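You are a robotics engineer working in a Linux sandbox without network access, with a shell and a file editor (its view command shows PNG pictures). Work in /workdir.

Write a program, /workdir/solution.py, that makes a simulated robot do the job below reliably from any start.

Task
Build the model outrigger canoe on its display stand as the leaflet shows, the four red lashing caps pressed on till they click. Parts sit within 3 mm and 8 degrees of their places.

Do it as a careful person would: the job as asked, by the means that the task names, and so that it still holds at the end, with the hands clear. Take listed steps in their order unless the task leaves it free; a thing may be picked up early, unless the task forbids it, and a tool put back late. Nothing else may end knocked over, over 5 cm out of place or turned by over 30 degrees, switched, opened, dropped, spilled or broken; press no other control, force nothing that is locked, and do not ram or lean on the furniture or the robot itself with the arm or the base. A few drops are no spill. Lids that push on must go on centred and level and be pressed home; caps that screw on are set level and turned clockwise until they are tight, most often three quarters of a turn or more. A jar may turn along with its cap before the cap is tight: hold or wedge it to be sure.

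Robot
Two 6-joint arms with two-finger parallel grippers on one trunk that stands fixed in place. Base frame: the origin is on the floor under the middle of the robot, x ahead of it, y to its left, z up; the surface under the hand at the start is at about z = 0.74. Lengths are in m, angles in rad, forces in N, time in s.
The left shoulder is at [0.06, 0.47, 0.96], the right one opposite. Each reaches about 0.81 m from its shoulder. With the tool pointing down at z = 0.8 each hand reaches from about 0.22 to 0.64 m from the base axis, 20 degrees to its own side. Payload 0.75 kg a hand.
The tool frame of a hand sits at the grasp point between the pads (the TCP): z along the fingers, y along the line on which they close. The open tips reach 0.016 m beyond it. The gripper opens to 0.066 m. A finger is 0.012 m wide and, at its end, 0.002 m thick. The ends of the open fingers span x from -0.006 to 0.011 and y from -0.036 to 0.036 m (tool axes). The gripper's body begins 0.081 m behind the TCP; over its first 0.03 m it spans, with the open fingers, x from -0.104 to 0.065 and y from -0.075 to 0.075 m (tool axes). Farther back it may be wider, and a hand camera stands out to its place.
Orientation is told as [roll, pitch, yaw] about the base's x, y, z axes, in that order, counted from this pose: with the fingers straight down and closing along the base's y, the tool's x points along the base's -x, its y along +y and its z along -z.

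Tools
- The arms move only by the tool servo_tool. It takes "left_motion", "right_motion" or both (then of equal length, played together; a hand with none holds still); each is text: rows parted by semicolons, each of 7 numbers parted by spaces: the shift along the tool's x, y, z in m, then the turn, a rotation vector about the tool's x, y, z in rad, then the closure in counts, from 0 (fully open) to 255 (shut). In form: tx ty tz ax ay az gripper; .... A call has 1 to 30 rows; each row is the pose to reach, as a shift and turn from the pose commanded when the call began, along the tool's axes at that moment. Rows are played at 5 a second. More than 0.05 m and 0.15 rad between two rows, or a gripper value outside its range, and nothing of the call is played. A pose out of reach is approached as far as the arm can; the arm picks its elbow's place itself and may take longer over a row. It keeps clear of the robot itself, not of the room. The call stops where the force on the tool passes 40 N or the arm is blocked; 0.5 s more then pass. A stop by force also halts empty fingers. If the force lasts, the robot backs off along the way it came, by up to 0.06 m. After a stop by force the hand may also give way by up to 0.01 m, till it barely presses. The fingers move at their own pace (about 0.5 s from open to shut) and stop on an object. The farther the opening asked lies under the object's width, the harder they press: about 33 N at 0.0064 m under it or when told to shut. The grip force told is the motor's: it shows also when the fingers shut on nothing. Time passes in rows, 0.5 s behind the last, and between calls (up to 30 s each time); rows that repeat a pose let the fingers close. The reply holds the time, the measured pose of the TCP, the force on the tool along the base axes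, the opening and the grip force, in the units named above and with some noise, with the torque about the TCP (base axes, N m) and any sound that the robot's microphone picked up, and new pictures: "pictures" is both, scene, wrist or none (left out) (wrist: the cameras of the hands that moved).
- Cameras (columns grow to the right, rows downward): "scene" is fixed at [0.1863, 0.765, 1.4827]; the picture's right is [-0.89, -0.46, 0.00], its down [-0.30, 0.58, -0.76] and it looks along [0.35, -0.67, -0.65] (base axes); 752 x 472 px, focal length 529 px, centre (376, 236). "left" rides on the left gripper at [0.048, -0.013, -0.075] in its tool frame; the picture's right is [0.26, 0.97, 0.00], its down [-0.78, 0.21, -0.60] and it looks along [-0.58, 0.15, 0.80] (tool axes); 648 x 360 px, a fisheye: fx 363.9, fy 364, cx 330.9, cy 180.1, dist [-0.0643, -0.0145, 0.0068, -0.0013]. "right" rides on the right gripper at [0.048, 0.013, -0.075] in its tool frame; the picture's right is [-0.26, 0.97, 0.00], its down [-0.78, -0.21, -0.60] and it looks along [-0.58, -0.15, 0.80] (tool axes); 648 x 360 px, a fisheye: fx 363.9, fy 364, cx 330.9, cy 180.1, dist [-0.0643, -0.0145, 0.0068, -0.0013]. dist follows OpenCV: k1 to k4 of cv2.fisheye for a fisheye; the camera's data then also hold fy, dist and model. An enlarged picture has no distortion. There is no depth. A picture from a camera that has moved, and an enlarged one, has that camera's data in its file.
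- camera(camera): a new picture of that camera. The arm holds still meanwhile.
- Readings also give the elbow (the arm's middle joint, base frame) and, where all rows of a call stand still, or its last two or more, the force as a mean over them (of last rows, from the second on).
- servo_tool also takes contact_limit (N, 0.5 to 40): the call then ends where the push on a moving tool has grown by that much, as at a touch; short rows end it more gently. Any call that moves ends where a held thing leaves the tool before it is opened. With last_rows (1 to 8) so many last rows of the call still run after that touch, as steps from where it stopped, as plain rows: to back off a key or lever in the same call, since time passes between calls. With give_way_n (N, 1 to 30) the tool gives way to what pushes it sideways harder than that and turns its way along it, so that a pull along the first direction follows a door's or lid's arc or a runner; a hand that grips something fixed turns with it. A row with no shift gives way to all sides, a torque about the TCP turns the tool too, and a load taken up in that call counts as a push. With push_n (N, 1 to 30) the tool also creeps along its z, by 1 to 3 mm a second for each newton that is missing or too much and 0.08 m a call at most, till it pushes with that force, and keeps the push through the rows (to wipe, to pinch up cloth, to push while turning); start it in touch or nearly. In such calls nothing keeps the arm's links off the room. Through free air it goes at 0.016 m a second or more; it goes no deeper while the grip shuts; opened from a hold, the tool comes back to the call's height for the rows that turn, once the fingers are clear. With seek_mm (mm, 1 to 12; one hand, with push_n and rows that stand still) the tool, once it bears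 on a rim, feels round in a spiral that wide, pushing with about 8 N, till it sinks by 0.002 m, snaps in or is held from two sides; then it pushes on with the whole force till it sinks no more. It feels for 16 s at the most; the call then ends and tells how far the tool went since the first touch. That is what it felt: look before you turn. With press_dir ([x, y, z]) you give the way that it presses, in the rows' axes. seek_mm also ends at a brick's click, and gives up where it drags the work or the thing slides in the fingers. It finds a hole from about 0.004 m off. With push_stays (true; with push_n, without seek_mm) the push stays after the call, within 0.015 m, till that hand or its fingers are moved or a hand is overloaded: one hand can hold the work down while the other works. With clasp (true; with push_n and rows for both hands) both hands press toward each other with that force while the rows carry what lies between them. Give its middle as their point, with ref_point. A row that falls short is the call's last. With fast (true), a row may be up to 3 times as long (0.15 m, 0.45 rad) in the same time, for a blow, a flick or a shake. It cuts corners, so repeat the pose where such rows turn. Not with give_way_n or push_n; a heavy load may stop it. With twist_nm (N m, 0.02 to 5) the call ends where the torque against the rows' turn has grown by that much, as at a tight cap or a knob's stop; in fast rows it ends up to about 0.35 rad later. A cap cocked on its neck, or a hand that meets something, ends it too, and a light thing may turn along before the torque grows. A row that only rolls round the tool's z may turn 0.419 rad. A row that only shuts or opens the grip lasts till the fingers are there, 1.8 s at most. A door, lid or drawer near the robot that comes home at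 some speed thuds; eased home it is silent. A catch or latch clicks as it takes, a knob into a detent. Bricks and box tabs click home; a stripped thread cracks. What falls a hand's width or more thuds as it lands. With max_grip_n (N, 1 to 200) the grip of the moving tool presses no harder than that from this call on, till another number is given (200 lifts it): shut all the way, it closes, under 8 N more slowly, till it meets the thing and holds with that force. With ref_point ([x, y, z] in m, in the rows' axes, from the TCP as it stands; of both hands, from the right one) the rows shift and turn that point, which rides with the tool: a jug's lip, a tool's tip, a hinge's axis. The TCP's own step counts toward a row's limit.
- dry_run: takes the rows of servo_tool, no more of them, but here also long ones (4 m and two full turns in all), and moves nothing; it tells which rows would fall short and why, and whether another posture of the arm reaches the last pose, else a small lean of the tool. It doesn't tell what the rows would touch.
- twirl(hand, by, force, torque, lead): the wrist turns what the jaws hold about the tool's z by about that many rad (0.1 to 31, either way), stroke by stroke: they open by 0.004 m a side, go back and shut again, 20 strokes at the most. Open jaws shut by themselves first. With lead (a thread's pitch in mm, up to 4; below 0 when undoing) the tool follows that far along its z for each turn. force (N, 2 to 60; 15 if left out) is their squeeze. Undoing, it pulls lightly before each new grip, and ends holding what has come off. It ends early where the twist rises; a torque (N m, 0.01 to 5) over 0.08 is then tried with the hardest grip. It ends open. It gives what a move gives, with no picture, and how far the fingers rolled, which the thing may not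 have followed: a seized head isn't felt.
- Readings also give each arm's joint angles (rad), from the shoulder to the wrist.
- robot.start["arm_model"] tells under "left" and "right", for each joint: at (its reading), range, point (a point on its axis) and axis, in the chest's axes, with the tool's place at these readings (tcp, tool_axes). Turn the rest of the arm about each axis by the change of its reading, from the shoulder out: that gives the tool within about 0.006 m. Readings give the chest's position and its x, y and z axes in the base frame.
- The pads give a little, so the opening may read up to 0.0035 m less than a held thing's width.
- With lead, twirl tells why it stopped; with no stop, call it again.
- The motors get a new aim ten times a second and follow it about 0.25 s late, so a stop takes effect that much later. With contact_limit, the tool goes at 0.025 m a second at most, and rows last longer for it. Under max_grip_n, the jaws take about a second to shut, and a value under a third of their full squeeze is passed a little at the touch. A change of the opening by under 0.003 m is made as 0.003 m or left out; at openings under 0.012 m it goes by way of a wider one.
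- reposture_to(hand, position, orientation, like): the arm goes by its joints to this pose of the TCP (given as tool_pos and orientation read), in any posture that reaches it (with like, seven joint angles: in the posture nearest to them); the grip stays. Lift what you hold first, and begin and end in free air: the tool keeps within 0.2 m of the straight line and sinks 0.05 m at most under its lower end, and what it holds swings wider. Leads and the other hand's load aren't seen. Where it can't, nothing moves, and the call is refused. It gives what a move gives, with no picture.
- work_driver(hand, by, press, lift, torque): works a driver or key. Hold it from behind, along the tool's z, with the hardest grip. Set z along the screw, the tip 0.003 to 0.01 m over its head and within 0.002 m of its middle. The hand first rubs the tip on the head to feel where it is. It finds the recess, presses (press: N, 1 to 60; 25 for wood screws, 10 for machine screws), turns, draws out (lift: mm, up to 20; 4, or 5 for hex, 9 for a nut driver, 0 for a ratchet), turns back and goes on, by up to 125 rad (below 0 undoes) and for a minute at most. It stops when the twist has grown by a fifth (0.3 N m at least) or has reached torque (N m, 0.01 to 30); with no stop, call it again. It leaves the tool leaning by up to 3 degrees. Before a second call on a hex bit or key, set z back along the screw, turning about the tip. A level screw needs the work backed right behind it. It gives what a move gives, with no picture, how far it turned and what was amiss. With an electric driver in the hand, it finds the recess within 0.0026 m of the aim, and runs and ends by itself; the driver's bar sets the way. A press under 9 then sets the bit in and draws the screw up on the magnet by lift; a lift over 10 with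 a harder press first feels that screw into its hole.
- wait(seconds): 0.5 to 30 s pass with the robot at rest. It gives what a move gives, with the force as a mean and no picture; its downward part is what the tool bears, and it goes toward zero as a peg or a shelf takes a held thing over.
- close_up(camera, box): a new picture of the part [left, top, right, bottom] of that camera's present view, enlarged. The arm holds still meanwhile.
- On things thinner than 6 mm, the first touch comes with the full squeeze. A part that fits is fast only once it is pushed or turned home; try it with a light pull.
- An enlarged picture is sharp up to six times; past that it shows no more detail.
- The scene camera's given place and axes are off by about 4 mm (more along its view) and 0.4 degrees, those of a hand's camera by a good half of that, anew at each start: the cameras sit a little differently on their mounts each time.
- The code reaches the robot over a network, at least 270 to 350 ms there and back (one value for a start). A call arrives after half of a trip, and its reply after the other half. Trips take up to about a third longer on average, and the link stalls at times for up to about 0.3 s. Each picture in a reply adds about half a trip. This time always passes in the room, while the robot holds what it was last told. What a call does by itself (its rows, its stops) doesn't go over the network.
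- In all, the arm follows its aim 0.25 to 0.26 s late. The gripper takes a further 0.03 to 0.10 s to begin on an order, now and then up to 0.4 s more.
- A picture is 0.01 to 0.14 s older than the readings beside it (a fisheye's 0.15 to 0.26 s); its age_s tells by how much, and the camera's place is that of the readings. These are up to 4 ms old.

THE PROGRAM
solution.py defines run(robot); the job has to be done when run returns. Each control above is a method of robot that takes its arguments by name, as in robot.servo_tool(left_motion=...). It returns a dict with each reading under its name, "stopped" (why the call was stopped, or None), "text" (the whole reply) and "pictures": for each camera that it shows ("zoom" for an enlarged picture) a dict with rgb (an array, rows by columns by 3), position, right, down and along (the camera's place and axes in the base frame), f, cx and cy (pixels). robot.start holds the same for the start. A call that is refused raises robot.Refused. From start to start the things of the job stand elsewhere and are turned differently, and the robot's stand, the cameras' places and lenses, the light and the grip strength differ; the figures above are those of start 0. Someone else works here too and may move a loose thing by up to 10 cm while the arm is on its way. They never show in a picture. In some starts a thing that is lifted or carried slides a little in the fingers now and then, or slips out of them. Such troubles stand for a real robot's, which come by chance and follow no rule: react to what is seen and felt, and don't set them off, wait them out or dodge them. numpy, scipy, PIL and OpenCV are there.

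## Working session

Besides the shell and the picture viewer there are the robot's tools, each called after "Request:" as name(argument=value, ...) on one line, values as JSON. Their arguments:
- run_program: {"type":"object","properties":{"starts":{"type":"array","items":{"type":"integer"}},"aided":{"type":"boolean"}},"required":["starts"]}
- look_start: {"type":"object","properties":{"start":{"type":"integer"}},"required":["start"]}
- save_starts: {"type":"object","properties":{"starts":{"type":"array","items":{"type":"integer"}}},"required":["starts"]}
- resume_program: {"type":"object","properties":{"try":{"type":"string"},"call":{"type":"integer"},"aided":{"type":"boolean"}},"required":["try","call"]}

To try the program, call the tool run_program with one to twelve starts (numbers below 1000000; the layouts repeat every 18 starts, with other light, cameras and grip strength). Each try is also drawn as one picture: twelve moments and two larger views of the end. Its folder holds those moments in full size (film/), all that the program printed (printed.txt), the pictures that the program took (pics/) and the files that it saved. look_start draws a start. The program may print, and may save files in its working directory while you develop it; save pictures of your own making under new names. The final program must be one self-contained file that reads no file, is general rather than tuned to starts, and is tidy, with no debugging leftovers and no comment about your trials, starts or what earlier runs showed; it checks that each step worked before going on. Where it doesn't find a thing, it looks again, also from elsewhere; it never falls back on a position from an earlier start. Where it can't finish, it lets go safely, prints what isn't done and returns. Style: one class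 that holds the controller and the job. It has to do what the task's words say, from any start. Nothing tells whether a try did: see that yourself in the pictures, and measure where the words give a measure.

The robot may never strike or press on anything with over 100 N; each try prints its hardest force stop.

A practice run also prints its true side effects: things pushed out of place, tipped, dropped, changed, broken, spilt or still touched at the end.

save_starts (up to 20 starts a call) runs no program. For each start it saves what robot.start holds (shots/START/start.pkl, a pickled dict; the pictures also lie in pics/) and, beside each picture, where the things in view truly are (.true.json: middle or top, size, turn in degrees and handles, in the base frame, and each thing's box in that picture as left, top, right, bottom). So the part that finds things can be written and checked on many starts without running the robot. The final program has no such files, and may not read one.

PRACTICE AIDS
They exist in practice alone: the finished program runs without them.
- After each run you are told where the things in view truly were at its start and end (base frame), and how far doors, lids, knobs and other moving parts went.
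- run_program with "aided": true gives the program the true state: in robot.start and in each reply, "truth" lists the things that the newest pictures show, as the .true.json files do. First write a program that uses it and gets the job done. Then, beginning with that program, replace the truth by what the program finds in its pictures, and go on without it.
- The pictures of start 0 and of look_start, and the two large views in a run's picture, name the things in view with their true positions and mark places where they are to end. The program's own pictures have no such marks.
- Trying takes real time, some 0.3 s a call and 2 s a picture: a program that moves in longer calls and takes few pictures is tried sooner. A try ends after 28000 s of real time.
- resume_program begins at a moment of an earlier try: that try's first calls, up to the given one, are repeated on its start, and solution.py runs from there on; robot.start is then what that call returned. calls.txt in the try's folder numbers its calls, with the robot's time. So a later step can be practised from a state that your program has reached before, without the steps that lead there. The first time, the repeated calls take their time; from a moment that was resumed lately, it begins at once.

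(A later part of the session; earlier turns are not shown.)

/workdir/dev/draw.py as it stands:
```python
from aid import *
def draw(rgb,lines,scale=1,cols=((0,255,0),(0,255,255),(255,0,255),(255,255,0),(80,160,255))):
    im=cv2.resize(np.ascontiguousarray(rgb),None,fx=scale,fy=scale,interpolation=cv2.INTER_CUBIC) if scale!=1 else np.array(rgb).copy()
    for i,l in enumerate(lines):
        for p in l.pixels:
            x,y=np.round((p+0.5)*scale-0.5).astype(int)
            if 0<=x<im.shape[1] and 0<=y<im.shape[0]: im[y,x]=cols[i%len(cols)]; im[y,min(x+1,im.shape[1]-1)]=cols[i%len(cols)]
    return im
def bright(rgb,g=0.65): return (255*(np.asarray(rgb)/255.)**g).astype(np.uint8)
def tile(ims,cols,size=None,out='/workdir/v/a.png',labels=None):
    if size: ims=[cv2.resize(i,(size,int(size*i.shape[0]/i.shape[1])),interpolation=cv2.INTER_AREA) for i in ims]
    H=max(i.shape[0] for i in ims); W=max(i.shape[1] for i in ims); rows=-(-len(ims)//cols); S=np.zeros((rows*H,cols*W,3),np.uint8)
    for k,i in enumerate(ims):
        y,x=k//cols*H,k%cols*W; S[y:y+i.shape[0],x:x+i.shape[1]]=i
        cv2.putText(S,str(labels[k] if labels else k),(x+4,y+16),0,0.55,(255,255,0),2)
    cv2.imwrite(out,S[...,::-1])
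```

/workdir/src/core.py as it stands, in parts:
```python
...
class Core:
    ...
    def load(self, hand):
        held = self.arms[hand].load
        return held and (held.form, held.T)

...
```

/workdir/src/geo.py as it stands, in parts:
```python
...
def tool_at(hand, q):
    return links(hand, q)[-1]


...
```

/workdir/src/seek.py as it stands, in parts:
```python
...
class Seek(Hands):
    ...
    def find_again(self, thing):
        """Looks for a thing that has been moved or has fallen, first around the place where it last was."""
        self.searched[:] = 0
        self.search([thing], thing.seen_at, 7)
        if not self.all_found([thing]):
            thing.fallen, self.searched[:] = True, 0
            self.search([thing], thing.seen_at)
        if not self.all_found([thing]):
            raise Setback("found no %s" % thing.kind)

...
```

```bash
cd /workdir/dev; cat > mv.py <<'E'
"""python mv.py run a b : the moves between two calls"""
from aid import *
import glob
def moves(run):
    f=open(glob.glob('/workdir/runs/%s*'%run)[0]+'/moves.pkl','rb'); out=[]
    try:
        while 1: out.append(pickle.load(f))
    except EOFError: return out
if __name__=='__main__':
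    for m in moves(sys.argv[1]):
        if int(sys.argv[2])<=m['n']<=int(sys.argv[3]):
            print(m['n'],m['hand'][0],m['count'],'q-aim',((m['q']-m['aims'][-1])*1e3).round().astype(int),'tcp',(tool_at(m['hand'],m['q'])[:3,3]*1e3).round().astype(int),'F',m['F'])
E
python mv.py 038_start53 630 672 | cut -c1-130
```

```text
630 l 3 q-aim [  1 -44 -25   2   0   0] tcp [336 115 842] F [2.9, -4.8, 32.4]
631 l 3 q-aim [  0 -10   0   3  -3   1] tcp [336 115 842] F [-3.3, 3.9, 12.2]
632 r 3 q-aim [  0 -24  -8   2  -3   1] tcp [334 -60 843] F [-4.9, -6.2, 15.9]
633 l 3 q-aim [  2 -49 -29   1  -1   0] tcp [336 115 841] F [9.5, -12.9, 36.9]
634 l 3 q-aim [  0 -10   0   3  -3   1] tcp [336 115 842] F [-4.6, 5.6, 12.4]
635 r 3 q-aim [  1 -25 -11   0  -1   2] tcp [333 -60 843] F [3.3, 5.4, 21.6]
636 l 3 q-aim [  2 -58 -35   0   0   0] tcp [336 115 841] F [4.3, -5.5, 39.5]
637 l 3 q-aim [  1 -31 -25   1   0   3] tcp [342 107 858] F [0.6, 0.7, -8.6]
638 l 3 q-aim [  1 -33 -24   3  -1  -6] tcp [343 105 864] F [2.1, -3.7, -7.2]
639 r 3 q-aim [-1 -6 -1  3 -2  1] tcp [334 -59 844] F [-1.0, -3.0, -5.4]
640 l 3 q-aim [  2 -35 -23   0  -5   0] tcp [346 102 871] F [5.4, -7.9, -5.3]
641 r 3 q-aim [-1  5 -3  2 -2  3] tcp [336 -57 847] F [2.5, 2.7, -7.9]
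642 l 3 q-aim [  5 -36 -21  -1  -9   0] tcp [343 105 914] F [-2.0, 1.7, -8.9]
643 r 3 q-aim [  4  -1   6  -3 -14  10] tcp [337 -53 898] F [-1.4, -1.9, -8.8]
644 l 9 q-aim [  2 -78 -33   3   1  -3] tcp [344 105 912] F [1.8, -3.6, 5.9]
646 l 8 q-aim [ -1 -76 -33   0  -5  -3] tcp [345 104 895] F [1.1, -0.9, 5.6]
648 l 7 q-aim [  1 -75 -35  -4  -8   5] tcp [345 102 889] F [2.8, -1.0, 5.1]
649 r 13 q-aim [  2 -44   2  -1   3   5] tcp [339 -50 892] F [-10.6, -16.7, -0.6]
651 r 5 q-aim [ -2 -43 -17   0   4   2] tcp [338 -48 878] F [3.3, 3.8, 6.0]
653 r 4 q-aim [ -1 -42 -17  -1   4   2] tcp [339 -48 873] F [3.0, 3.5, 6.7]
654 l 3 q-aim [  1 -37 -20  -1  -5   0] tcp [346 103 912] F [5.2, -5.3, -3.8]
655 l 3 q-aim [  1 -37 -21  -3  -6   4] tcp [345 104 937] F [7.2, -9.2, -3.7]
656 l 3 q-aim [ -1 -42 -11   0 -10   2] tcp [342 109 957] F [1.4, -1.0, -7.4]
657 l 3 q-aim [  2 -41 -11  -3 -14   2] tcp [339 113 979] F [3.9, -5.6, -4.7]
658 l 3 q-aim [  2 -46  -4   0 -18   0] tcp [334 119 997] F [5.0, -6.1, -3.0]
659 l 3 q-aim [  4 -46  -4  -5 -16   6] tcp [ 329  127 1016] F [3.5, -2.2, -6.4]
660 l 3 q-aim [  3 -45  -3  -3 -14   5] tcp [ 323  135 1031] F [-0.4, -1.4, -8.1]
661 r 3 q-aim [ 0  1 -1  1 -3  3] tcp [338 -49 880] F [0.3, -0.2, -8.4]
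662 r 3 q-aim [ 0 -2 -1 -1 -7  2] tcp [339 -47 893] F [9.5, 12.6, -2.5]
663 r 3 q-aim [-1  3 -6  0 -2  3] tcp [339 -47 903] F [3.8, 4.4, -6.5]
664 r 3 q-aim [ 0  1 -4 -2 -2  2] tcp [338 -48 912] F [1.9, 0.2, -6.8]
665 r 3 q-aim [ 1 -4 -4 -2 -6  4] tcp [338 -48 925] F [12.7, 18.4, 0.9]
666 r 3 q-aim [ 0 -3  0  0 -1  2] tcp [335 -51 934] F [-0.3, -3.6, -9.8]
667 r 3 q-aim [ 0 -4 -2 -5 -2  2] tcp [336 -52 949] F [5.3, 6.3, -3.4]
668 l 1 q-aim [  2 -78 -18   0  -4   3] tcp [325 132 878] F [-8.0, 12.4, -1.2]
669 r 1 q-aim [  0 -44  -2  -1  -3   3] tcp [330 -59 864] F [-9.8, -14.2, 0.5]
670 l 3 q-aim [  3 -36 -16  -3  -3   5] tcp [326 129 891] F [-0.9, -0.2, -7.9]
671 l 3 q-aim [  3 -35 -21  -1  -2   5] tcp [328 127 894] F [1.2, -1.5, -7.3]
672 r 3 q-aim [  0  -2 -13   0   0   1] tcp [331 -58 863] F [11.9, 16.9, -1.3]
```

```bash
cd /workdir/runs; grep -rhoa "[^{,']*of its own[^']*'[^']*'[^']*" --include=*.txt . | sed 's/[0-9.]\+/N/g' | sort | uniq -c | sort -rn | head; grep -rhoa "[^{,']*joints allow[^']*" --include=*.txt . | sed 's/[0-9.]\+/N/g' | sort | uniq -c | sort -rn | head -3; grep -rha '!!' --include=log.txt . | sed 's/[0-9.]\+/N/g' | cut -c1-330 | sort | uniq -c | sort -rn | head -20
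```

```text
     10  cx and cy of its own': '
      8 right joints allow a turn about the tool
      3 left joints allow a turn about the tool
      1  "right joints allow a turn about the tool
     46    !! N servo_tool {'heard': 'snap'}
     14    !! N servo_tool {'stopped in row N (right hand)': 'the force on the tool passed its limit at N N (the readings are from after the stop); the commanded pose is now the measured one', 'stopped': 'stopped in row N (right hand): the force on the tool passed its limit at N N (the readings are from after the stop); the
     10    !! N servo_tool {'stopped in row N (left hand)': 'the force on the tool passed its limit at N N (the readings are from after the stop); the commanded pose is now the measured one', 'stopped': 'stopped in row N (left hand): the force on the tool passed its limit at N N (the readings are from after the stop); the c
      3    !! N servo_tool {'stopped in row N (left hand)': 'the held thing left the tool; the commanded pose is now the measured one', 'stopped': 'stopped in row N (left hand): the held thing left the tool; the commanded pose is now the measured one'}
      2    !! N servo_tool {'heard': 'snap', 'stopped in row N (right hand)': 'the force on the tool passed its limit at N N (the readings are from after the stop); the commanded pose is now the measured one', 'stopped': 'stopped in row N (right hand): the force on the tool passed its limit at N N (the readings are from aft
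      1    !! N servo_tool {'stopped in row N (left hand)': 'the force on the tool passed its limit at N N (the readings are from after the stop); the commanded pose is now the measured one', 'stopped': 'stopped in row N (left hand): the force on the tool passed its limit at N N (the readings are from after the stop); the
      1    !! N servo_tool {'stopped in row N (left hand)': "the force on the tool changed by as much as was asked; the commanded pose now lies on the row's line, as far along as the tool got", 'stopped': "stopped in row N (left hand): the force on the tool changed by as much as was asked; the commanded pose now lies on the r
      1    !! N servo_tool {'left hand out of reach, approached as far as the arm can': 'row N (row N: the arm is stretched; short by N m and N rad)'}
      1    !! N servo_tool {'heard': 'thud'}
      1    !! N servo_tool {'heard': 'pop'}
      1    !! N reposture_to {'stopped (left hand)': 'the force on the tool passed its limit at N N (the readings are from after the stop); the commanded pose is now the measured one', 'stopped': 'stopped (left hand): the force on the tool passed its limit at N N (the readings are from after the stop); the commanded pose is n
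```

```bash
cd /workdir/runs; grep -E "review" 038_start50/log.txt | cut -c1-90 | grep -E "hull|float"; tail -8 038_start50/log.txt | cut -c1-150 | head -0;  grep -A8 -E "\-\-\-\-\- 2 hull" 038_start50/log.txt | tail -7 | cut -c1-130; echo 49; grep -E "review" 038_start49/log.txt | cut -c1-90 | grep -E "hull|float"; grep -E "\-\-\-\-\-|insp|down|SETB|wiggle" 038_start49/log.txt | awk '/----- 1 float/{c++} c==1' | sed '/----- 3/q' | cut -c1-130
```

```text
[944 1633s] review float 0.76 [-0.4 -1.5  0.7 -0.2  0.  -0.1]
[945 1633s] review hull 0.71 [ 0.3 -3.5 -0.6 -0.4  0.1 -0.1]
[967 1654s] review hull 0.75 [ 0.3 -3.  -0.4 -0.5  0.1  0. ]
[972 1666s] review hull 0.74 [-1.  -2.9 -0.4 -0.5  0.2 -0. ]
[976 1676s] review hull 0.79 [-0.2 -2.8 -0.3 -0.5  0.1  0.1]
[980 1687s] review hull 0.7 [-0.2 -2.7 -0.9 -0.6  0.1  0. ]
[984 1698s] review hull 0.73 [ 0.2 -2.  -1.  -0.6 -0.1  0.2]
[988 1709s] SETBACK no way to take the hull
[992 1714s]   insp [0.78 0.59] [0.84  nan] rel [-0.3 -2.6 -0.6 -0.1  0.   0.2]
[992 1714s] SETBACK no way to take the hull
[996 1719s]   insp [0.78 0.61] [0.82  nan] rel [ 0.  -2.5 -0.7 -0.2 -0.1  0.1]
[996 1719s] SETBACK no way to take the hull
[1000 1723s]   insp [0.78 0.62] [0.79  nan] rel [ 0.5 -2.2 -0.6 -0.1 -0.   0.2]
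[1000 1723s] SETBACK no way to take the hull
49
[1097 1996s] review float 0.7 [-0.2 -3.4  1.4  0.2  0.3  0.2]
[1098 1996s] review hull 0.78 [ 1.5 -2.3  3.2 -0.2  0.4  0.6]
[1120 2018s] review float 0.75 [ 0.8 -2.4  4.2  0.   0.2  0.2]
[1121 2018s] review hull 0.79 [ 1.2 -2.2  4.4 -0.   0.1  0.6]
[1132 2038s] review float 0.81 [ 2.5 -1.8  4.4 -0.2 -0.1  0.5]
[1133 2038s] review hull 0.73 [ 1.8 -1.5  4.5  0.5  0.   0.6]
[1142 2057s] review float 0.59 [ 2.4 -1.9  4.5 -0.3 -0.   0.5]
[1143 2057s] review hull 0.76 [ 2.  -1.   4.6  0.5  0.2  0.8]
[1151 2072s] review float 0.81 [ 2.4 -2.2  4.5 -0.4  0.1  0.5]
[1152 2072s] review hull 0.76 [ 2.  -0.8  4.6  0.6  0.3  0.8]
[1159 2087s] review float 0.78 [ 2.2 -2.3  4.7 -0.5  0.   0.4]
[1160 2087s] review hull 0.72 [ 2.  -2.1  4.8  0.2  0.4  0.8]
[80 132s] ----- 1 float
[93 165s]   insp [0.8  0.69] [0.79 0.68] rel [-1.5 -1.5 27.4  0.  -0.7  0. ]
[97 169s]   insp [0.8  0.67] [0.76 0.67] rel [ 0.6  0.2 15.9  0.3 -0.1  0.1]
[100 175s]   down 8.5 [ 1.1 -1.4  5.7 -0.3 -0.5  0.2] [2.4, -1.0, 3.6]
[101 176s]   down 4.5 [ 1.1 -1.5  4.6 -0.4 -0.2  0.3] [-2.5, 1.5, 8.8]
[102 177s]   down 0.5 [ 0.  -0.6 -0.3  0.1 -0.1  0.1] [-9.1, 4.7, 5.5]
[104 177s]   insp [0.78 0.56] [0.78 0.64] rel [-0.5 -0.5 -0.7  0.4  0.2 -0. ]
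[108 183s]   insp [0.77 0.65] [0.79 0.64] rel [-0.3 -0.8 -0.9  0.3  0.1 -0.1]
[108 183s] ----- 2 hull
[182 360s] SETBACK the stand is not where it was dragged
[200 392s] SETBACK the stand is not where it was dragged
[242 476s]   insp [0.78 0.54] [0.78 0.65] rel [-1.  -0.1 26.1 -0.  -0.1 -0. ]
[246 480s]   insp [0.77 0.75] [0.79 0.68] rel [-0.7  0.5 15.  -0.2  0.2  0.2]
[249 486s]   down 8.5 [-1.   1.2  7.1  0.1  0.3  0.1] [2.9, 3.4, 2.0]
[250 487s]   down 4.5 [-0.4  0.4  4.6  0.3  0.2 -0.2] [-13.3, -16.7, 6.9]
[251 488s]   down 0.5 [ 0.1 -1.2 -0.5 -0.1  0.  -0.1] [4.3, 3.8, 7.3]
[253 488s]   insp [0.77 0.79] [0.81 0.68] rel [-0.3 -1.2 -0.4 -0.2  0.2 -0.1]
[257 493s]   insp [0.78 0.7 ] [0.8  0.69] rel [-0.3 -1.3 -0.5 -0.3  0.2 -0. ]
[257 493s] ----- 3 seatgrep: warning: stray \ before -
grep: warning: stray \ before -
grep: warning: stray \ before -
grep: warning: stray \ before -
grep: warning: stray \ before -
grep: warning: stray \ before -
grep: warning: stray \ before -
grep: warning: stray \ before -
```

View /workdir/runs/038_start49/film.png

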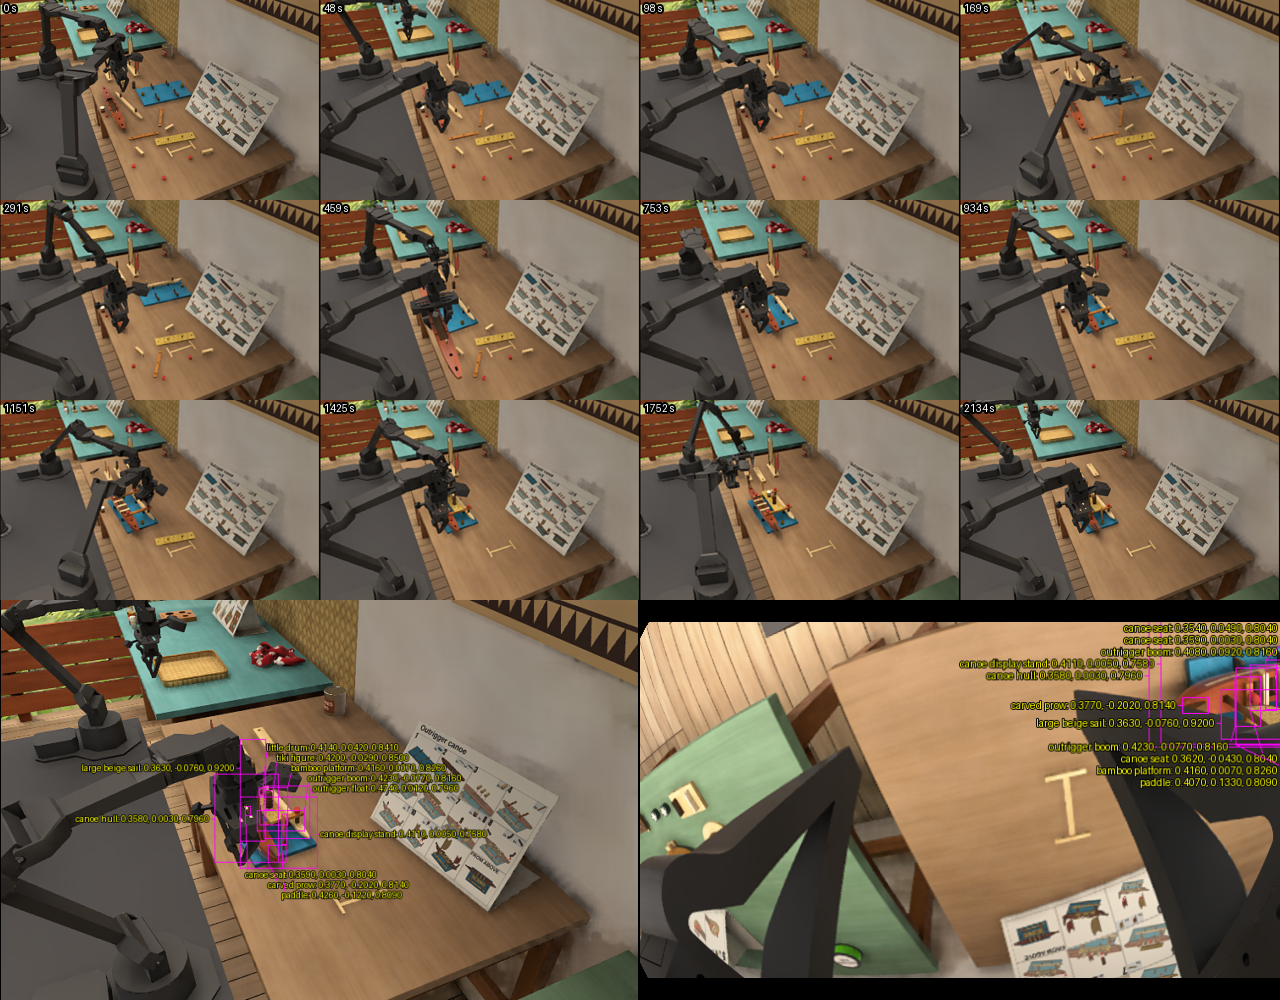

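```bash
cd /workdir; sed -n '/^def stand_shape/,/^def seat_shape/p;/^def paddle_shape/,/^def paddle_rack/p' src/shapes.py; grep -n "^def " src/forms.py; grep -A3 "^def prism\|^def box\|^def lathe\|^def loft" src/forms.py | grep '"""'
```

```text
def stand_shape():
    board, thick = 12, 3.8
    pieces = [box(-150, 150, -175 / 2, 175 / 2, 0, board, "blue")]
    for s in (-1, 1):
        for x, y, outer, low, high, bed, top in ((60, 55.0, 28.2, 20.5, 23.6, 24.8, 34.0), (50, -61.5, 18.5, 10.1, 18.0, 25.2, 35.1)):
            x0, x1 = s * x - thick, s * x + thick
            pieces.append(box(x0, x1, y - outer, y + outer, board, bed, "dark"))
            pieces += [loft([oblong(x0, x1, y + k * low, y + k * outer, bed), oblong(x0, x1, y + k * high, y + k * outer, top)], "dark") for k in (-1, 1)]
        x, y, radius, top = s * 128.3, -5.3, 9.3, 30.3
        pieces += [lathe(x, y, [(radius, board), (radius, top)]), mark(circle(x, y, top, 4.0))]
    return shape(*pieces)


def hull_shape():
    deck, beam, well, notch = 39.4, 23.4, (68.7, 14.3), 7.2
    stations = [(70, beam, 0), (110, 21.8, 0), (140, 19.4, 1.1), (165, 16.2, 4.8), (185, 13.0, 14.7), (205, 7.3, 25.5)]
    pieces = [boat(stations, [(0.64, 0), (0.89, 0.29), (1, 1)], deck, "rust"), mark(oblong(-well[0], well[0], -well[1], well[1], deck))]
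    for (x, a, b), s in itertools.product(((128, 4.5, 4.5), (178, 7.1, 3.6)), (-1, 1)):
        pieces.append(mark(oblong(s * x - a, s * x + a, -b, b, deck)))
    pieces += [peg(x, 3.0, deck, 59, "pale") for x in (-85, 85)]
    for x, j, k in itertools.product((-46, 0, 46), (-1, 1), (-1, 1)):
        pieces.append(mark([(x + j * notch, k * well[1], deck), (x + j * notch, k * beam, deck)], closed=False))
    return shape(*pieces, cuts=[(x - 7, x + 7, -30, 30, 38, 42) for x in (-46, 0, 46)])


def float_shape():
    deck, post, top = 17.8, 5.7, 39.0
    stations = [(90, 10.5, 0), (115, 9.5, 0), (135, 6.8, 5.4), (150, 2.5, 11.5)]
    pieces = [boat(stations, [(0.72, 0), (0.95, 0.19), (1, 0.74), (0.71, 1)], deck, "pale")]
    for x in (-85, 85):
        pieces += [lathe(x, 0, [(post, deck), (post, top)], "dark"), peg(x, 3.0, top, 59, "pale")]
    return shape(*pieces)


def seat_shape():
def paddle_shape():
    radius, blade = 3.2, [(3.8, 62.0), (10.8, 80.5), (9.9, 97.5), (4.2, 108.2)]
    outline = [*blade, (0, 110), *[(-x, z) for x, z in blade[::-1]]]
    return shape(lathe(0, 0, [(radius - 1, 0), (radius, 1.5), (radius, 68)], "orange"), slab(outline, 2.1, "orange"))


def sail_shape(top, notch, spar, tone):
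    foot, thick, thin = 15.2, 5.4, 2.8
    cloth = [(3, spar[0][1]), *notch, *spar[:0:-1]]
    return shape(loft([oblong(-w, w, -w, w, z) for w, z in ((2.8, 0), (4, 1.5), (4, foot))], "dark"),
                 lathe(0, 0, [(thick, foot), (thin, top)], "dark"), tube(spar, 1.6, "dark"),
                 slab(cloth, 1 / 2, tone, [[0, 1, 2, 9, 10, 11], [2, 3, 6, 7, 8, 9], [3, 4, 5, 6]]))


def large_sail_shape():
    spar = [(3, 49.1), (20.8, 51.5), (41.2, 59.2), (58.9, 73.9), (72.1, 97.2), (81.8, 124.9), (87.5, 160.5), (88.5, 206.1), (70.6, 261.6)]
    return sail_shape(229.9, [(2, 224.4), (25.0, 206.1), (48.8, 219.3)], spar, "beige")


def small_sail_shape():
    spar = [(3, 49.0), (15.6, 52.5), (28.8, 59.3), (41.7, 69.4), (53.2, 83.2), (61.8, 102.1), (66.0, 138.1), (62.5, 165.7), (51.7, 200.9)]
    return sail_shape(169.9, [(2, 164.5), (18.7, 145.5), (35.3, 158.6)], spar, "red")


def rack_shape(length, half, top, apart, hole):
    return shape(box(-length, length, -half, half, 0, top, "pale"), *[mark(np.add(hole, [x, 0, top])) for x in (-apart, apart)])


def paddle_rack_shape():
21:def loft(rings, tone=None, lumps=None):
34:def oblong(x0, x1, y0, y1, z):
38:def circle(x, y, z, radius, count=24):
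43:def box(x0, x1, y0, y1, z0, z1, tone=None):
47:def lathe(x, y, profile, tone=None):
51:def peg(x, radius, foot, top, tone=None):
55:def slab(outline, half, tone=None, lumps=None):
59:def tube(path, radius, tone=None):
66:def boat(stations, section, deck, tone):
73:def mark(points, normal=Z, closed=True):
81:def dots(centres, radius, half):
86:def painted(points, profile):
94:def largest_faces(hull):
100:def shape(*pieces, cuts=()):
    """A piece through rings of corners: its edges (two ends, two face normals) and its convex lumps."""
```

```bash
cd /workdir/runs; sed -n '/----- 19 large/,/review float/p' 038_start49/log.txt | grep -vE "sighted|plan" | cut -c1-125 | head -60
```

```text
[1013 1833s] ----- 19 large_sail
[1019 1847s] grip large_sail left 5.7 6.4
[1029 1874s] grip large_sail right 9.7 10.3
[1037 1892s]   insp [0.65 0.32] [0.65 0.8 ] rel [-0.9 -0.9 23.7  1.8 -2.8 -0. ]
[1041 1900s]   insp [0.64 0.83] [0.59 0.83] rel [ 0.7 -2.8 34.7 -0.3  0.   0.7]
[1045 1904s]   insp [0.61 0.8 ] [0.6  0.78] rel [-0.3  0.2 18.   0.2 -0.1  0.2]
[1052 1916s]   trimmed 6 [-0.2  2.4  0.  -0.  -0.1 -0.5] 6.3
[1053 1918s]   down 10.5 [ 0.1 -0.  12.5  0.4 -0.3  0.6] [-4.5, -0.7, 7.0]
[1054 1919s]   down 6.5 [ 0.  -0.2  5.7 -0.1  0.1  0.1] [3.2, -1.1, 5.5]
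[1055 1920s]   down 2.5 [-0.  -0.4  2.9 -0.1  0.1  0.1] [-0.8, 0.1, 8.2]
[1056 1922s]   down -1.5 [ 0.3 -1.2  1.6 -0.2 -0.3  0.1] [0.8, -2.6, 8.8]
[1057 1925s]   wiggle 1 [ 0.6 -1.  -0.4 -0.1 -0.1  0.2] [11.9, 4.5, -0.8]
[1058 1926s]   down -3.0 [ 0.7 -1.5 -0.7 -0.3 -0.3 -0.1] [-1.6, -2.7, 10.4]
[1060 1926s]   insp [0.75 0.82] [0.71 0.75] rel [ 0.6  0.1 -0.8  0.3 -0.6 -0.7]
[1064 1931s]   insp [0.76 0.84] [0.6 0.8] rel [ 0.  -0.2 -0.  -0.2  0.1 -2.2]
[1064 1931s] ----- 20 small_sail
[1071 1946s] grip small_sail left 8.9 8.9
[1078 1969s]   insp [0.75 0.84] [0.62 0.54] rel [ 2.1  2.  26.3  0.8 -0.3 -0.7]
[1082 1972s]   insp [0.68 0.84] [0.64 0.52] rel [ 0.4  1.3 16.9  0.2  0.1 -0. ]
[1083 1976s]   trimmed 1 [-0.7  0.7  0.   0.1 -0.2 -0.3] 4.3
[1084 1977s]   down 10.5 [ 0.1  0.9 10.5  0.4 -0.2  0.4] [1.5, -3.9, 5.3]
[1085 1978s]   down 6.5 [-0.2  0.8  7.4  0.3  0.   0.2] [8.0, -10.8, 1.1]
[1086 1979s]   down 2.5 [-0.2  0.4  1.2  0.1  0.1  0.1] [3.1, -4.5, 5.9]
[1087 1980s]   down -1.5 [ 0.1  0.4 -1.1  0.1  0.   0.1] [3.7, -3.8, 9.2]
[1089 1980s]   insp [0.7  0.85] [0.68 0.49] rel [-0.6  0.1 -0.1 -0.3 -0.2 -0.2]
[1093 1985s]   insp [0.68 0.86] [0.67 0.49] rel [-0.8  0.1 -0.8 -0.3 -0.  -0.4]
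[1097 1996s] review float 0.7 [-0.2 -3.4  1.4  0.2  0.3  0.2]
```

```bash
cd /workdir/runs; sed -n '/----- 13 tiki/,/----- 14/p' 038_start49/log.txt | grep -vE "sighted|plan|trimmed" | cut -c1-115 | tail -32;  sed -n '/----- 16 stern/,/----- 17/p' 038_start49/log.txt | grep -vE "sighted|plan|trimmed" | cut -c1-115 | tail -32
```

```text
[673 1232s] ----- 13 tiki
[676 1241s]   face left [ 0.888  0.46  -0.   ] 8 126 8
[679 1251s]   face left [ 0.27  -0.963 -0.   ] 8 345 5
[681 1255s]   face left [-0.964  0.268 -0.   ] 8 345 5
[688 1271s] grip tiki left 19.4 21.6
[694 1288s]   insp [0.78 0.86] [0.68 0.79] rel [ 1.  -1.2 26.1  0.3 -0.  -0.1]
[698 1292s]   insp [0.74 0.82] [0.65 0.74] rel [-0.   1.  12.   0.4 -0.  -0. ]
[700 1296s]   down 6.5 [0.4 0.3 6.6 0.5 0.3 0.8] [1.9, -3.6, 5.2]
[701 1297s]   down 2.5 [ 0.1  1.3  1.4  0.3 -0.   0. ] [1.0, -4.8, 5.7]
[702 1298s]   down -1.5 [ 0.2  0.5  0.5  0.1 -0.1 -0.1] [-4.0, 4.0, 7.7]
[704 1298s]   insp [0.73 0.71] [0.69 0.8 ] rel [ 0.2  0.2  0.4 -0.2 -0.2 -0.1]
[708 1304s]   insp [0.75 0.85] [0.7  0.77] rel [-0.2 -0.3  0.2  0.1  0.2 -0.1]
[711 1312s]   face right [ 0.166  0.986 -0.   ] 6 141 3
[714 1322s]   face left [ 0.135 -0.991 -0.   ] 37 24 -1
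[714 1322s] SETBACK the tiki does not sit right
[718 1333s]   insp [0.68 0.75] [0.66 0.76] rel [-0.4 -0.5  0.  -0.2 -0.3 23.9]
[724 1349s] grip tiki right 19.7 21.6
[729 1355s]   insp [0.77 0.87] [0.64 0.76] rel [ 1.7  1.3 28.6  1.1 -0.6 -0.1]
[733 1359s]   insp [0.76 0.86] [0.68 0.78] rel [ 0.2  0.3 13.1 -0.1  0.  -0. ]
[740 1370s]   down 6.5 [0.1 0.1 6.8 0.4 0.2 0.2] [0.0, 0.4, 4.2]
[741 1372s]   down 2.5 [-0.3  0.3  1.6  0.2  0.1  0.3] [16.6, 18.4, -1.6]
[742 1373s]   down -1.5 [ 0.9 -0.9 -0.1 -0.3 -0.2  0.1] [7.0, 6.3, 12.4]
[744 1373s]   insp [0.79 0.87] [0.71 0.81] rel [ 1.3 -0.5  0.8 -0.1  0.6 -0. ]
[748 1378s]   insp [0.81 0.79] [0.69 0.81] rel [ 0.4 -0.5  0.5  0.1  0.3 -0.5]
[751 1391s]   face right [ 0.98  0.2  -0.  ] 8 78 6
[754 1401s]   face left [-0.173 -0.985 -0.   ] 34 0 8
[754 1401s] ----- 14 drum
[854 1587s]   insp [0.8  0.82] [0.71 0.85] rel [-0.7  1.4 35.5  0.8 -1.1 -0.5]
[858 1592s]   insp [0.77 0.84] [0.71 0.82] rel [ 0.1  0.3 19.9  0.1 -0.3  0.1]
[864 1602s]   down 11.7 [-0.5 -0.2 13.7  0.4 -0.3  0. ] [-3.1, 1.2, 6.2]
[865 1603s]   down 7.7 [ 1.  -0.2  7.9 -0.1 -0.1 -0. ] [2.9, -1.4, 8.2]
[866 1604s]   down 3.7 [ 1.  -0.3  5.6 -0.1 -0.1 -0.1] [3.2, 0.2, 12.6]
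[867 1606s]   down -0.3 [ 0.5 -1.   5.5 -0.3 -0.  -0.1] [1.2, 2.4, 18.4]
[868 1609s]   wiggle 1 [-0.2 -2.1  5.5 -0.4  0.1  0.1] [10.7, -7.5, -0.4]
[869 1612s]   wiggle 1.8 [-0.6 -1.9  5.8 -0.4 -0.   0.2] [11.9, -8.3, 1.5]
[870 1614s]   wiggle 2.6 [-1.3 -2.2  6.4 -0.3  0.5 -0.1] [12.3, -9.0, -0.3]
[872 1614s]   insp [0.75 0.42] [0.74 0.16] rel [-2.  -1.3  7.2 -0.4  2.8  0.2]
[873 1617s]   down 11.7 [-3.6 -2.  13.6 -0.9  3.5  0.1] [2.1, -2.8, -4.0]
[874 1619s]   down 7.7 [-2.8 -1.  10.3 -0.4  0.5  0.1] [-8.8, 9.6, 1.6]
[875 1621s]   down 3.7 [-1.4 -1.2  6.  -0.4  0.4 -0.2] [-3.8, 2.1, 9.3]
[876 1622s]   down -0.3 [-0.1 -1.9  4.7 -0.4  0.4  0. ] [3.5, 0.4, 15.1]
[877 1625s]   wiggle 1 [-0.3 -1.6  5.  -0.4  0.3 -0. ] [12.5, -8.5, 0.2]
[878 1628s]   wiggle 1.8 [-0.4 -1.5  5.  -0.3  0.3 -0.1] [10.7, -8.8, 0.0]
[879 1631s]   wiggle 2.6 [-1.1 -2.2  4.9 -0.4  0.   0.1] [11.6, -9.1, 0.4]
[882 1632s]   insp [0.75 0.85] [0.69 0.84] rel [-2.6 -0.5 31.7 -0.1  2.1  0.6]
[886 1637s]   insp [0.74 0.84] [0.44 0.82] rel [ 0.1  0.6 19.6 -0.1  0.5  0.1]
[888 1637s]   REGAIN stern [0.526 0.498] [   9.002   -1.209   -6.392  -39.298 -326.648    5.324]
[890 1637s]   insp [0.59 0.84] [0.55 0.77] rel [  2.6   1.   21.1   2.  -18.2  -0.3]
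[895 1650s]   down 11.7 [ 0.1  1.1 12.7  0.6 -0.4 -0.1] [-1.7, 0.1, 4.2]
[896 1651s]   down 7.7 [ 0.5 -0.   8.1  0.1 -0.1  0.4] [1.9, -0.5, 7.9]
[897 1653s]   down 3.7 [ 1.   0.2  4.8  0.2 -0.1  0.3] [1.9, 0.0, 9.1]
[898 1654s]   down -0.3 [ 1.8  0.8 -0.5  0.2 -0.3  0.2] [1.0, 2.1, 8.5]
[900 1654s]   insp [0.82 0.85] [0.76 0.28] rel [ 5.   0.6 -3.  -0.8 -0.9  0.8]
[904 1660s]   insp [0.44 0.77] [0.69 0.24] rel [ 4.   0.9 -0.9  0.2  0.8  0.4]
[906 1660s]   REGAIN stern [0.798 0.716] [  0.538  -1.524   5.606 -56.336 -14.529 -10.597]
[908 1660s]   insp [0.79 0.84] [0.7  0.26] rel [ 1.  -0.1  5.4 -0.1  3.8  0. ]
[908 1660s] SETBACK the stern does not sit right
[912 1671s]   insp [0.71 0.75] [0.63 0.83] rel [ 0.1  0.5  1.9 -0.   3.8 -0.1]
[912 1671s] ----- 17 paddle
```

```bash
cd /workdir/dev; cat > ins.py <<'E'
"""python ins.py run kinds : the insertions in short"""
import sys,glob,re
for d in sorted(glob.glob('/workdir/runs/%s*'%sys.argv[1])):
    kind=None; out=[]; last=None; state=0
    for l in open(d+'/log.txt'):
        w=l.split()
        if '-----' in l: kind=w[-1]
        if kind not in sys.argv[2].split(','): continue
        nums=[re.sub(r'\s+',' ',x).strip() for x in re.findall(r'\[([^\]]*)\]',l)]
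        def f(s,n=6): return ' '.join('%.1f'%float(x) for x in s.split()[:n]).replace('-0.0','0').replace('.0','')
        if 'trimmed' in l: out.append('\n%s %s %s: t%s %s'%(d[-3:],nums[0].split()[0],kind[:5],w[3],f(nums[1],2))); state=1
        elif ' down ' in l: out.append('| '+f(nums[1],3))
        elif 'wiggle' in l: out.append('w '+f(nums[1],3))
        elif 'insp' in l and state: out.append('=> [%s] [%s] %s'%(' '.join(nums[1].split()),' '.join(nums[2].split()),f(nums[3]))); state=(state+1)%3
        elif 'REGAIN' in l and state: out.append('RG')
        elif 'SETBACK' in l and 'found no' not in l and 'no way' not in l and 'no free' not in l: out.append('!!'+' '.join(w[-4:]))
    print(' '.join(out).replace('0.','.'))
E
python ins.py 038 prow,stern,large_sail,small_sail | awk '!/^t45.*small/ || c++<4' | cut -c1-330
```

```text
t39 938 prow: t6 .8 .8 | -.3 -.6 11.4 | .4 .4 8.1 | .4 .6 4.8 | -.1 .2 .3 => [.78 .83] [.73 .83] -.1 .1 0 .2 -.3 .1 => [.79 .81] [.74 .83] .1 -.3 .3 .9 -2.7 0 
t39 978 stern: t1 .4 .8 | 1.1 -1.3 10 | .3 .2 8.5 | 1.2 -.2 2.2 | .6 .6 -.1 => [.77 .83] [.71 .77] .7 .3 .5 -.2 -.7 -.1 => [.52 .84] [.32 .77] 2.1 .3 -.7 -1 -1.9 .1 !!not where it was 
t39 1186 large: t2 -.5 -.6 | .1 -.1 13.7 => [.5 .72] [.39 .7] -.1 -.1 17 -.3 0 -.1 RG => [.58 .72] [.59 .76] -.4 .1 13.5 -.3 -.1 4.1 
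t39 1201 large: t1 .6 .3 | -.3 -.7 12.5 | .1 -.6 8.5 | 1.3 -.1 7.3 w 3.7 .1 9.3 w 1.8 -.1 9 w 3.3 -.2 10 => [.63 .64] [.63 .62] -1.1 .2 12.6 .5 2.1 .3 => [.58 .74] [.62 .79] -1.4 -1.2 26.8 .5 1.6 1.3 
t39 1220 large: t4 .3 .4 | -.3 0 12.7 | -.8 -.4 8 | 2.7 1 8 w 3.2 .9 1.9 w 3.2 .4 11.5 w 3 .1 9.6 => [.62 .57] [.71 .32] -2 -.1 11.1 .4 1.8 .6 => [.59 .75] [.64 .82] -1.9 -1 28.1 .3 1.6 .6 !!did not go in 
t39 1249 large: t1 .4 0 | -1.1 -.6 11.2 | .3 -1 6.6 | 1 -.8 4.6 | 3.5 .2 4 w 3.3 .1 7.1 w 3.3 .1 5.7 w 2.6 0 5 => [.67 .77] [.72 .82] .7 .1 7 .5 -.2 -.4 | .7 .3 7.7 | .7 .3 8.2 | 2.6 1.1 7.4 w .8 .6 6.8 w 1.3 .3 5.8 w .8 -.5 5.2 | 1.9 0 4.6 w 1.4 0 3.9 w 1.1 -.2 2.7 | 2.8 .5 2 w 1.7 -.3 .8 | 1.9 .3 .6 => [.7 .78] [.72 .79] .9 0 
t39 1363 small: t6 1.4 .8 | 2.7 -1.6 11.9 | -.4 .2 9.7 w -2.8 0 1.7 w -.2 -.6 3.6 | -2.3 .9 4.9 w -1.5 1.4 5.4 w -2 1.9 5.4 w -1.8 .2 5.5 => [.32 .48] [.37 .15] -3.7 1.1 6.2 .4 .3 .5 RG | -5.1 .4 12.2 | 3 -2.5 8.1 | .9 .1 2.5 | .6 0 1.7 w -1.6 2.2 3.5 w -1.5 1.4 3.5 w .8 3 1.3 => [.2 .42] [.29 .46] .5 2.8 1.3 .3 .2 .1 !!has left

t42 793 prow: t6 -.2 -.2 | -.3 -.2 12.5 | -.1 -.4 7.5 | -.6 0 2.7 | -.5 .5 0 => [.78 .86] [.67 .81] -.3 .2 0 .3 -.2 .4 => [.74 .85] [.7 .81] -.3 -.1 .5 1.1 -3.4 -.4 
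t42 835 stern: t2 -.8 -.4 | .5 .3 12.8 | .1 -.6 8.2 | .5 -.1 3.7 | .2 -1 -.2 => [.81 .83] [.74 .75] .5 -.2 .6 -.1 -.9 .3 => [.52 .81] [.39 .76] 1.8 .2 -.2 -.4 -1.1 -.2

t43 935 prow: t2 -.4 -.2 | -.2 -.5 12.8 | -.2 -1.2 7.2 | -.4 -1.5 3.4 | .3 .3 .5 => [.74 .86] [.69 .83] .1 .5 .1 .2 0 0 => [.69 .84] [.72 .83] -.5 .6 0 .6 -3.3 .1 
t43 976 stern: t2 -.5 .9 | .8 -.7 11.4 | .9 .5 8.4 | .4 .7 4.2 | .3 .6 .2 => [.73 .83] [.72 .82] .5 -.2 .2 -.3 -.3 -.1 => [.37 .72] [.72 .83] .7 -.9 1.6 .6 2.8 -.6 
t43 1078 large: t3 -.3 .7 | -1.2 -.1 1.6 | -1.4 0 7.4 | -.7 -.4 1.8 | -.9 -.6 -1.6 => [.6 .79] [.43 .76] -5.4 -1.3 .7 -.4 2.1 -.7 RG => [.74 .81] [.78 .8] -.8 .1 -1.9 .2 .5 -1.1 
t43 1137 small: t6 1.6 -.1 | .4 0 11.9 | -1 -.2 6.1 | -.8 .4 2.5 | -1.2 1.2 1 => [.68 .81] [.67 .73] .1 .2 3.4 -.2 -.2 -.2 | -1.8 1.8 12.2 | -.6 .8 7.8 | -.7 1.3 2.7 | -1.2 1.9 -.4 => [.45 .78] [.41 .7] 1.7 -1.7 -2.6 -1.8 -1.4 -1 !!has left its place
!!close on the prow

t45 1155 prow: t3 -.7 -.2 | -.3 0 12 | -.3 .1 7.7 | .1 .3 3.1 | 0 .2 -.3 => [.72 .85] [.69 .81] -.2 .8 -.1 -.1 -.4 .1 => [.6 .8] [.73 .8] -.7 .8 .1 .9 -2.6 .3 
t45 1199 stern: t2 .1 .9 | .5 -.8 12.8 | .5 .3 8.3 | .5 1 4.5 | .6 .9 -.7 => [.77 .83] [.73 .78] 1 .2 .4 -.1 -1 -.2 => [.51 .83] [.44 .79] 2.1 .2 -.2 -.8 -.8 -.4 
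t45 1329 large: t4 -.1 -.4 | -.1 -.8 12.9 | .9 1.3 11.9 => [.67 .82] [.32 .77] .4 .7 11.7 .2 0 .4 RG => [.62 .81] [.56 .74] 2.5 .2 14.2 -.5 -1.3 -.3 
t45 1345 large: t1 -.6 -.5 | -.3 -.5 12.6 | -.6 0 5.8 | -.3 -.2 2.1 | .1 .2 -.8 => [.73 .84] [.74 .75] .3 .1 -1.1 -.1 0 0 => [.71 .85] [.66 .72] -.6 .4 -.5 -1 .6 -1.3 !!did not go in 
t45 1413 small: t6 -1.4 -.3 | -.6 1.2 14 => [.45 .09] [.54 .63] .1 -.7 12.5 -.9 .2 -.4 RG => [.37 .17] [.53 .63] -.8 -2.5 16.2 -2 .8 -.2 !!did not go in !!did not go in 
t45 1481 small: t3 -.5 .9 | -.1 .8 14.1 => [.46 nan] [.68 .69] .3 -.3 16.2 -.3 .3 .5 RG => [.33 nan] [.67 .73] .7 .4 15.8 -.2 -.4 -.1 !!did not go in !!did not go in !!did not go in !!did not go in

t49 819 prow: t4 0 -.4 | .6 .1 15 => [.69 .77] [.69 .8] 1.2 .1 15.8 .3 .2 1 => [.74 .79] [.67 .83] .1 -.6 28 .4 -.2 1.1 
t49 831 prow: t2 0 .4 | -.7 -.1 13.1 | -.5 -.6 8 | -.4 -.1 3.9 | -.5 -.8 .5 => [.71 .76] [.77 .82] .4 -.4 .5 .1 -.4 .2 => [.7 .81] [.75 .82] -.5 -.5 1 .7 -1.4 -.3 
t49 863 stern: t5 .1 .9 | -.5 -.2 13.7 | 1 -.2 7.9 | 1 -.3 5.6 | .5 -1 5.5 w -.2 -2.1 5.5 w -.6 -1.9 5.8 w -1.3 -2.2 6.4 => [.75 .42] [.74 .16] -2 -1.3 7.2 -.4 2.8 .2 | -3.6 -2 13.6 | -2.8 -1 1.3 | -1.4 -1.2 6 | -.1 -1.9 4.7 w -.3 -1.6 5 w -.4 -1.5 5 w -1.1 -2.2 4.9 => [.75 .85] [.69 .84] -2.6 -.5 31.7 -.1 2.1 .6 
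t49 894 stern: t3 .7 -.3 | .1 1.1 12.7 | .5 0 8.1 | 1 .2 4.8 | 1.8 .8 -.5 => [.82 .85] [.76 .28] 5 .6 -3 -.8 -.9 .8 => [.44 .77] [.69 .24] 4 .9 -.9 .2 .8 .4 !!does not sit right 
t49 1052 large: t6 -.2 2.4 | .1 0 12.5 | 0 -.2 5.7 | 0 -.4 2.9 | .3 -1.2 1.6 w .6 -1 -.4 | .7 -1.5 -.7 => [.75 .82] [.71 .75] .6 .1 -.8 .3 -.6 -.7 => [.76 .84] [.6 .8] 0 -.2 0 -.2 .1 -2.2 
t49 1083 small: t1 -.7 .7 | .1 .9 1.5 | -.2 .8 7.4 | -.2 .4 1.2 | .1 .4 -1.1 => [.7 .85] [.68 .49] -.6 .1 -.1 -.3 -.2 -.2 => [.68 .86] [.67 .49] -.8 .1 -.8 -.3 0 -.4

t50 745 prow: t6 -1.8 -.8 | 0 .4 12 | 0 .5 8.6 | -.2 .2 3.8 | .1 .2 .2 => [.8 .8] [.72 .82] .2 .4 .1 0 -.1 .1 => [.75 .84] [.7 .82] .1 .3 .1 1.4 -3.1 -.4 
t50 789 stern: t6 -1.5 -1.6 | .2 -.1 12.6 | 1.2 -.4 5.8 | .4 -.9 3.8 | .2 0 -.4 => [.79 .8] [.74 .8] .7 .4 .4 -.5 -.6 .1 => [.52 .8] [.44 .79] 2.2 .3 .1 -1.1 -1.4 -1.1 
t50 881 large: t2 .1 .7 | -.7 -1.4 9.1 | -.8 -.6 6.9 | -.6 -.6 1.9 | -.6 -.8 -1.2 => [.7 .77] [.74 .8] .3 -.2 -1.6 -.2 -.5 -.1 => [.72 .79] [.64 .81] .7 0 -.6 .3 -.3 .3 
t50 927 small: t3 -.7 .1 | 1.5 -.5 10 | .7 .9 8.4 | 2 -.5 -1.5 => [.57 .79] [.72 .74] 0 -.6 -.7 -.2 .5 .3 => [.32 .8] [.63 .77] .1 -.6 -.8 1 1 1.5
```

```bash
cd /workdir/dev; sed -i "s/.replace('0.','.'))/)/" ins.py; sed -n '/----- 20 small/,/SETBACK/p' ../runs/038_start43/log.txt | cut -c1-135; python devkit.py 038_start43 "(1118,1153)" 5 380
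```

```text
[1092 2025s] ----- 20 small_sail
[1092 2025s] plan 3.88 left [ 0.  0. 72.] [ 0.866  0.    -0.5  ] handover
[1095 2036s]   sighted small_sail [0.793]
[1097 2038s]   sighted small_sail [0.751 0.84  0.788]
[1100 2043s] grip small_sail left 8.6 8.9
[1105 2062s]   sighted small_sail [0.555]
[1107 2064s]   sighted small_sail [0.536 0.79  0.738]
[1109 2068s] grip small_sail right 5.9 6.7
[1113 2078s] plan 1.23 right [  0.   0. 137.] [-0.208  0.    -0.978] None
[1117 2086s]   insp [0.67 0.8 ] [0.44 0.77] rel [-1.9 -2.5 33.8 -0.1 -0.   0.2]
[1119 2086s]   REGAIN small_sail [0.765 0.46 ] [-0.388  0.673  6.507 -1.914 -6.285 15.757]
[1121 2086s]   insp [0.58 0.79] [0.61 0.78] rel [-1.6 -3.  27.7 -0.4 -0.3 -0.8]
[1125 2094s]   insp [0.63 0.85] [0.32 0.56] rel [ 1.9  0.1 16.   0.2 -0.2  0.1]
[1127 2094s]   REGAIN small_sail [0.696 0.574] [-1.673 -1.432 -0.586 -7.778 -0.189  6.231]
[1129 2094s]   insp [0.69 0.84] [0.62 0.7 ] rel [ 2.2 -0.6 16.2  0.5  0.1 -0.3]
[1137 2110s]   trimmed 6 [ 1.6 -0.1  0.   0.  -0.1  0.1] 2.9
[1138 2111s]   down 10.5 [ 0.4  0.  11.9  0.2 -0.2  1.1] [-0.2, -0.4, 3.1]
[1139 2113s]   down 6.5 [-1.  -0.2  6.1 -0.2  0.2 -0.4] [2.2, 1.4, 4.6]
[1140 2114s]   down 2.5 [-0.8  0.4  2.5 -0.  -0.   0.2] [1.3, 0.1, 5.8]
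[1141 2115s]   down -1.5 [-1.2  1.2  1.   0.2  0.1 -0.2] [15.1, 13.1, 1.5]
[1143 2115s]   insp [0.68 0.81] [0.67 0.73] rel [ 0.1  0.2  3.4 -0.2 -0.2 -0.2]
[1144 2118s]   down 10.5 [-1.8  1.8 12.2  0.4  0.5 -0.2] [5.6, 5.1, -4.6]
[1145 2119s]   down 6.5 [-0.6  0.8  7.8  0.2  0.2  0.2] [1.6, 1.6, 5.2]
[1146 2120s]   down 2.5 [-0.7  1.3  2.7  0.2  0.1 -0.2] [1.7, 0.7, 6.4]
[1147 2121s]   down -1.5 [-1.2  1.9 -0.4  0.2  0.2 -0.2] [1.1, 0.3, 8.7]
[1151 2125s]   insp [0.45 0.78] [0.41 0.7 ] rel [ 1.7 -1.7 -2.6 -1.8 -1.4 -1. ]
[1153 2125s]   REGAIN small_sail [0.797 0.34 ] [  1.922 -10.953  -1.989  67.561 -62.673  -7.823]
[1153 2125s] SETBACK the small_sail has left its place
```

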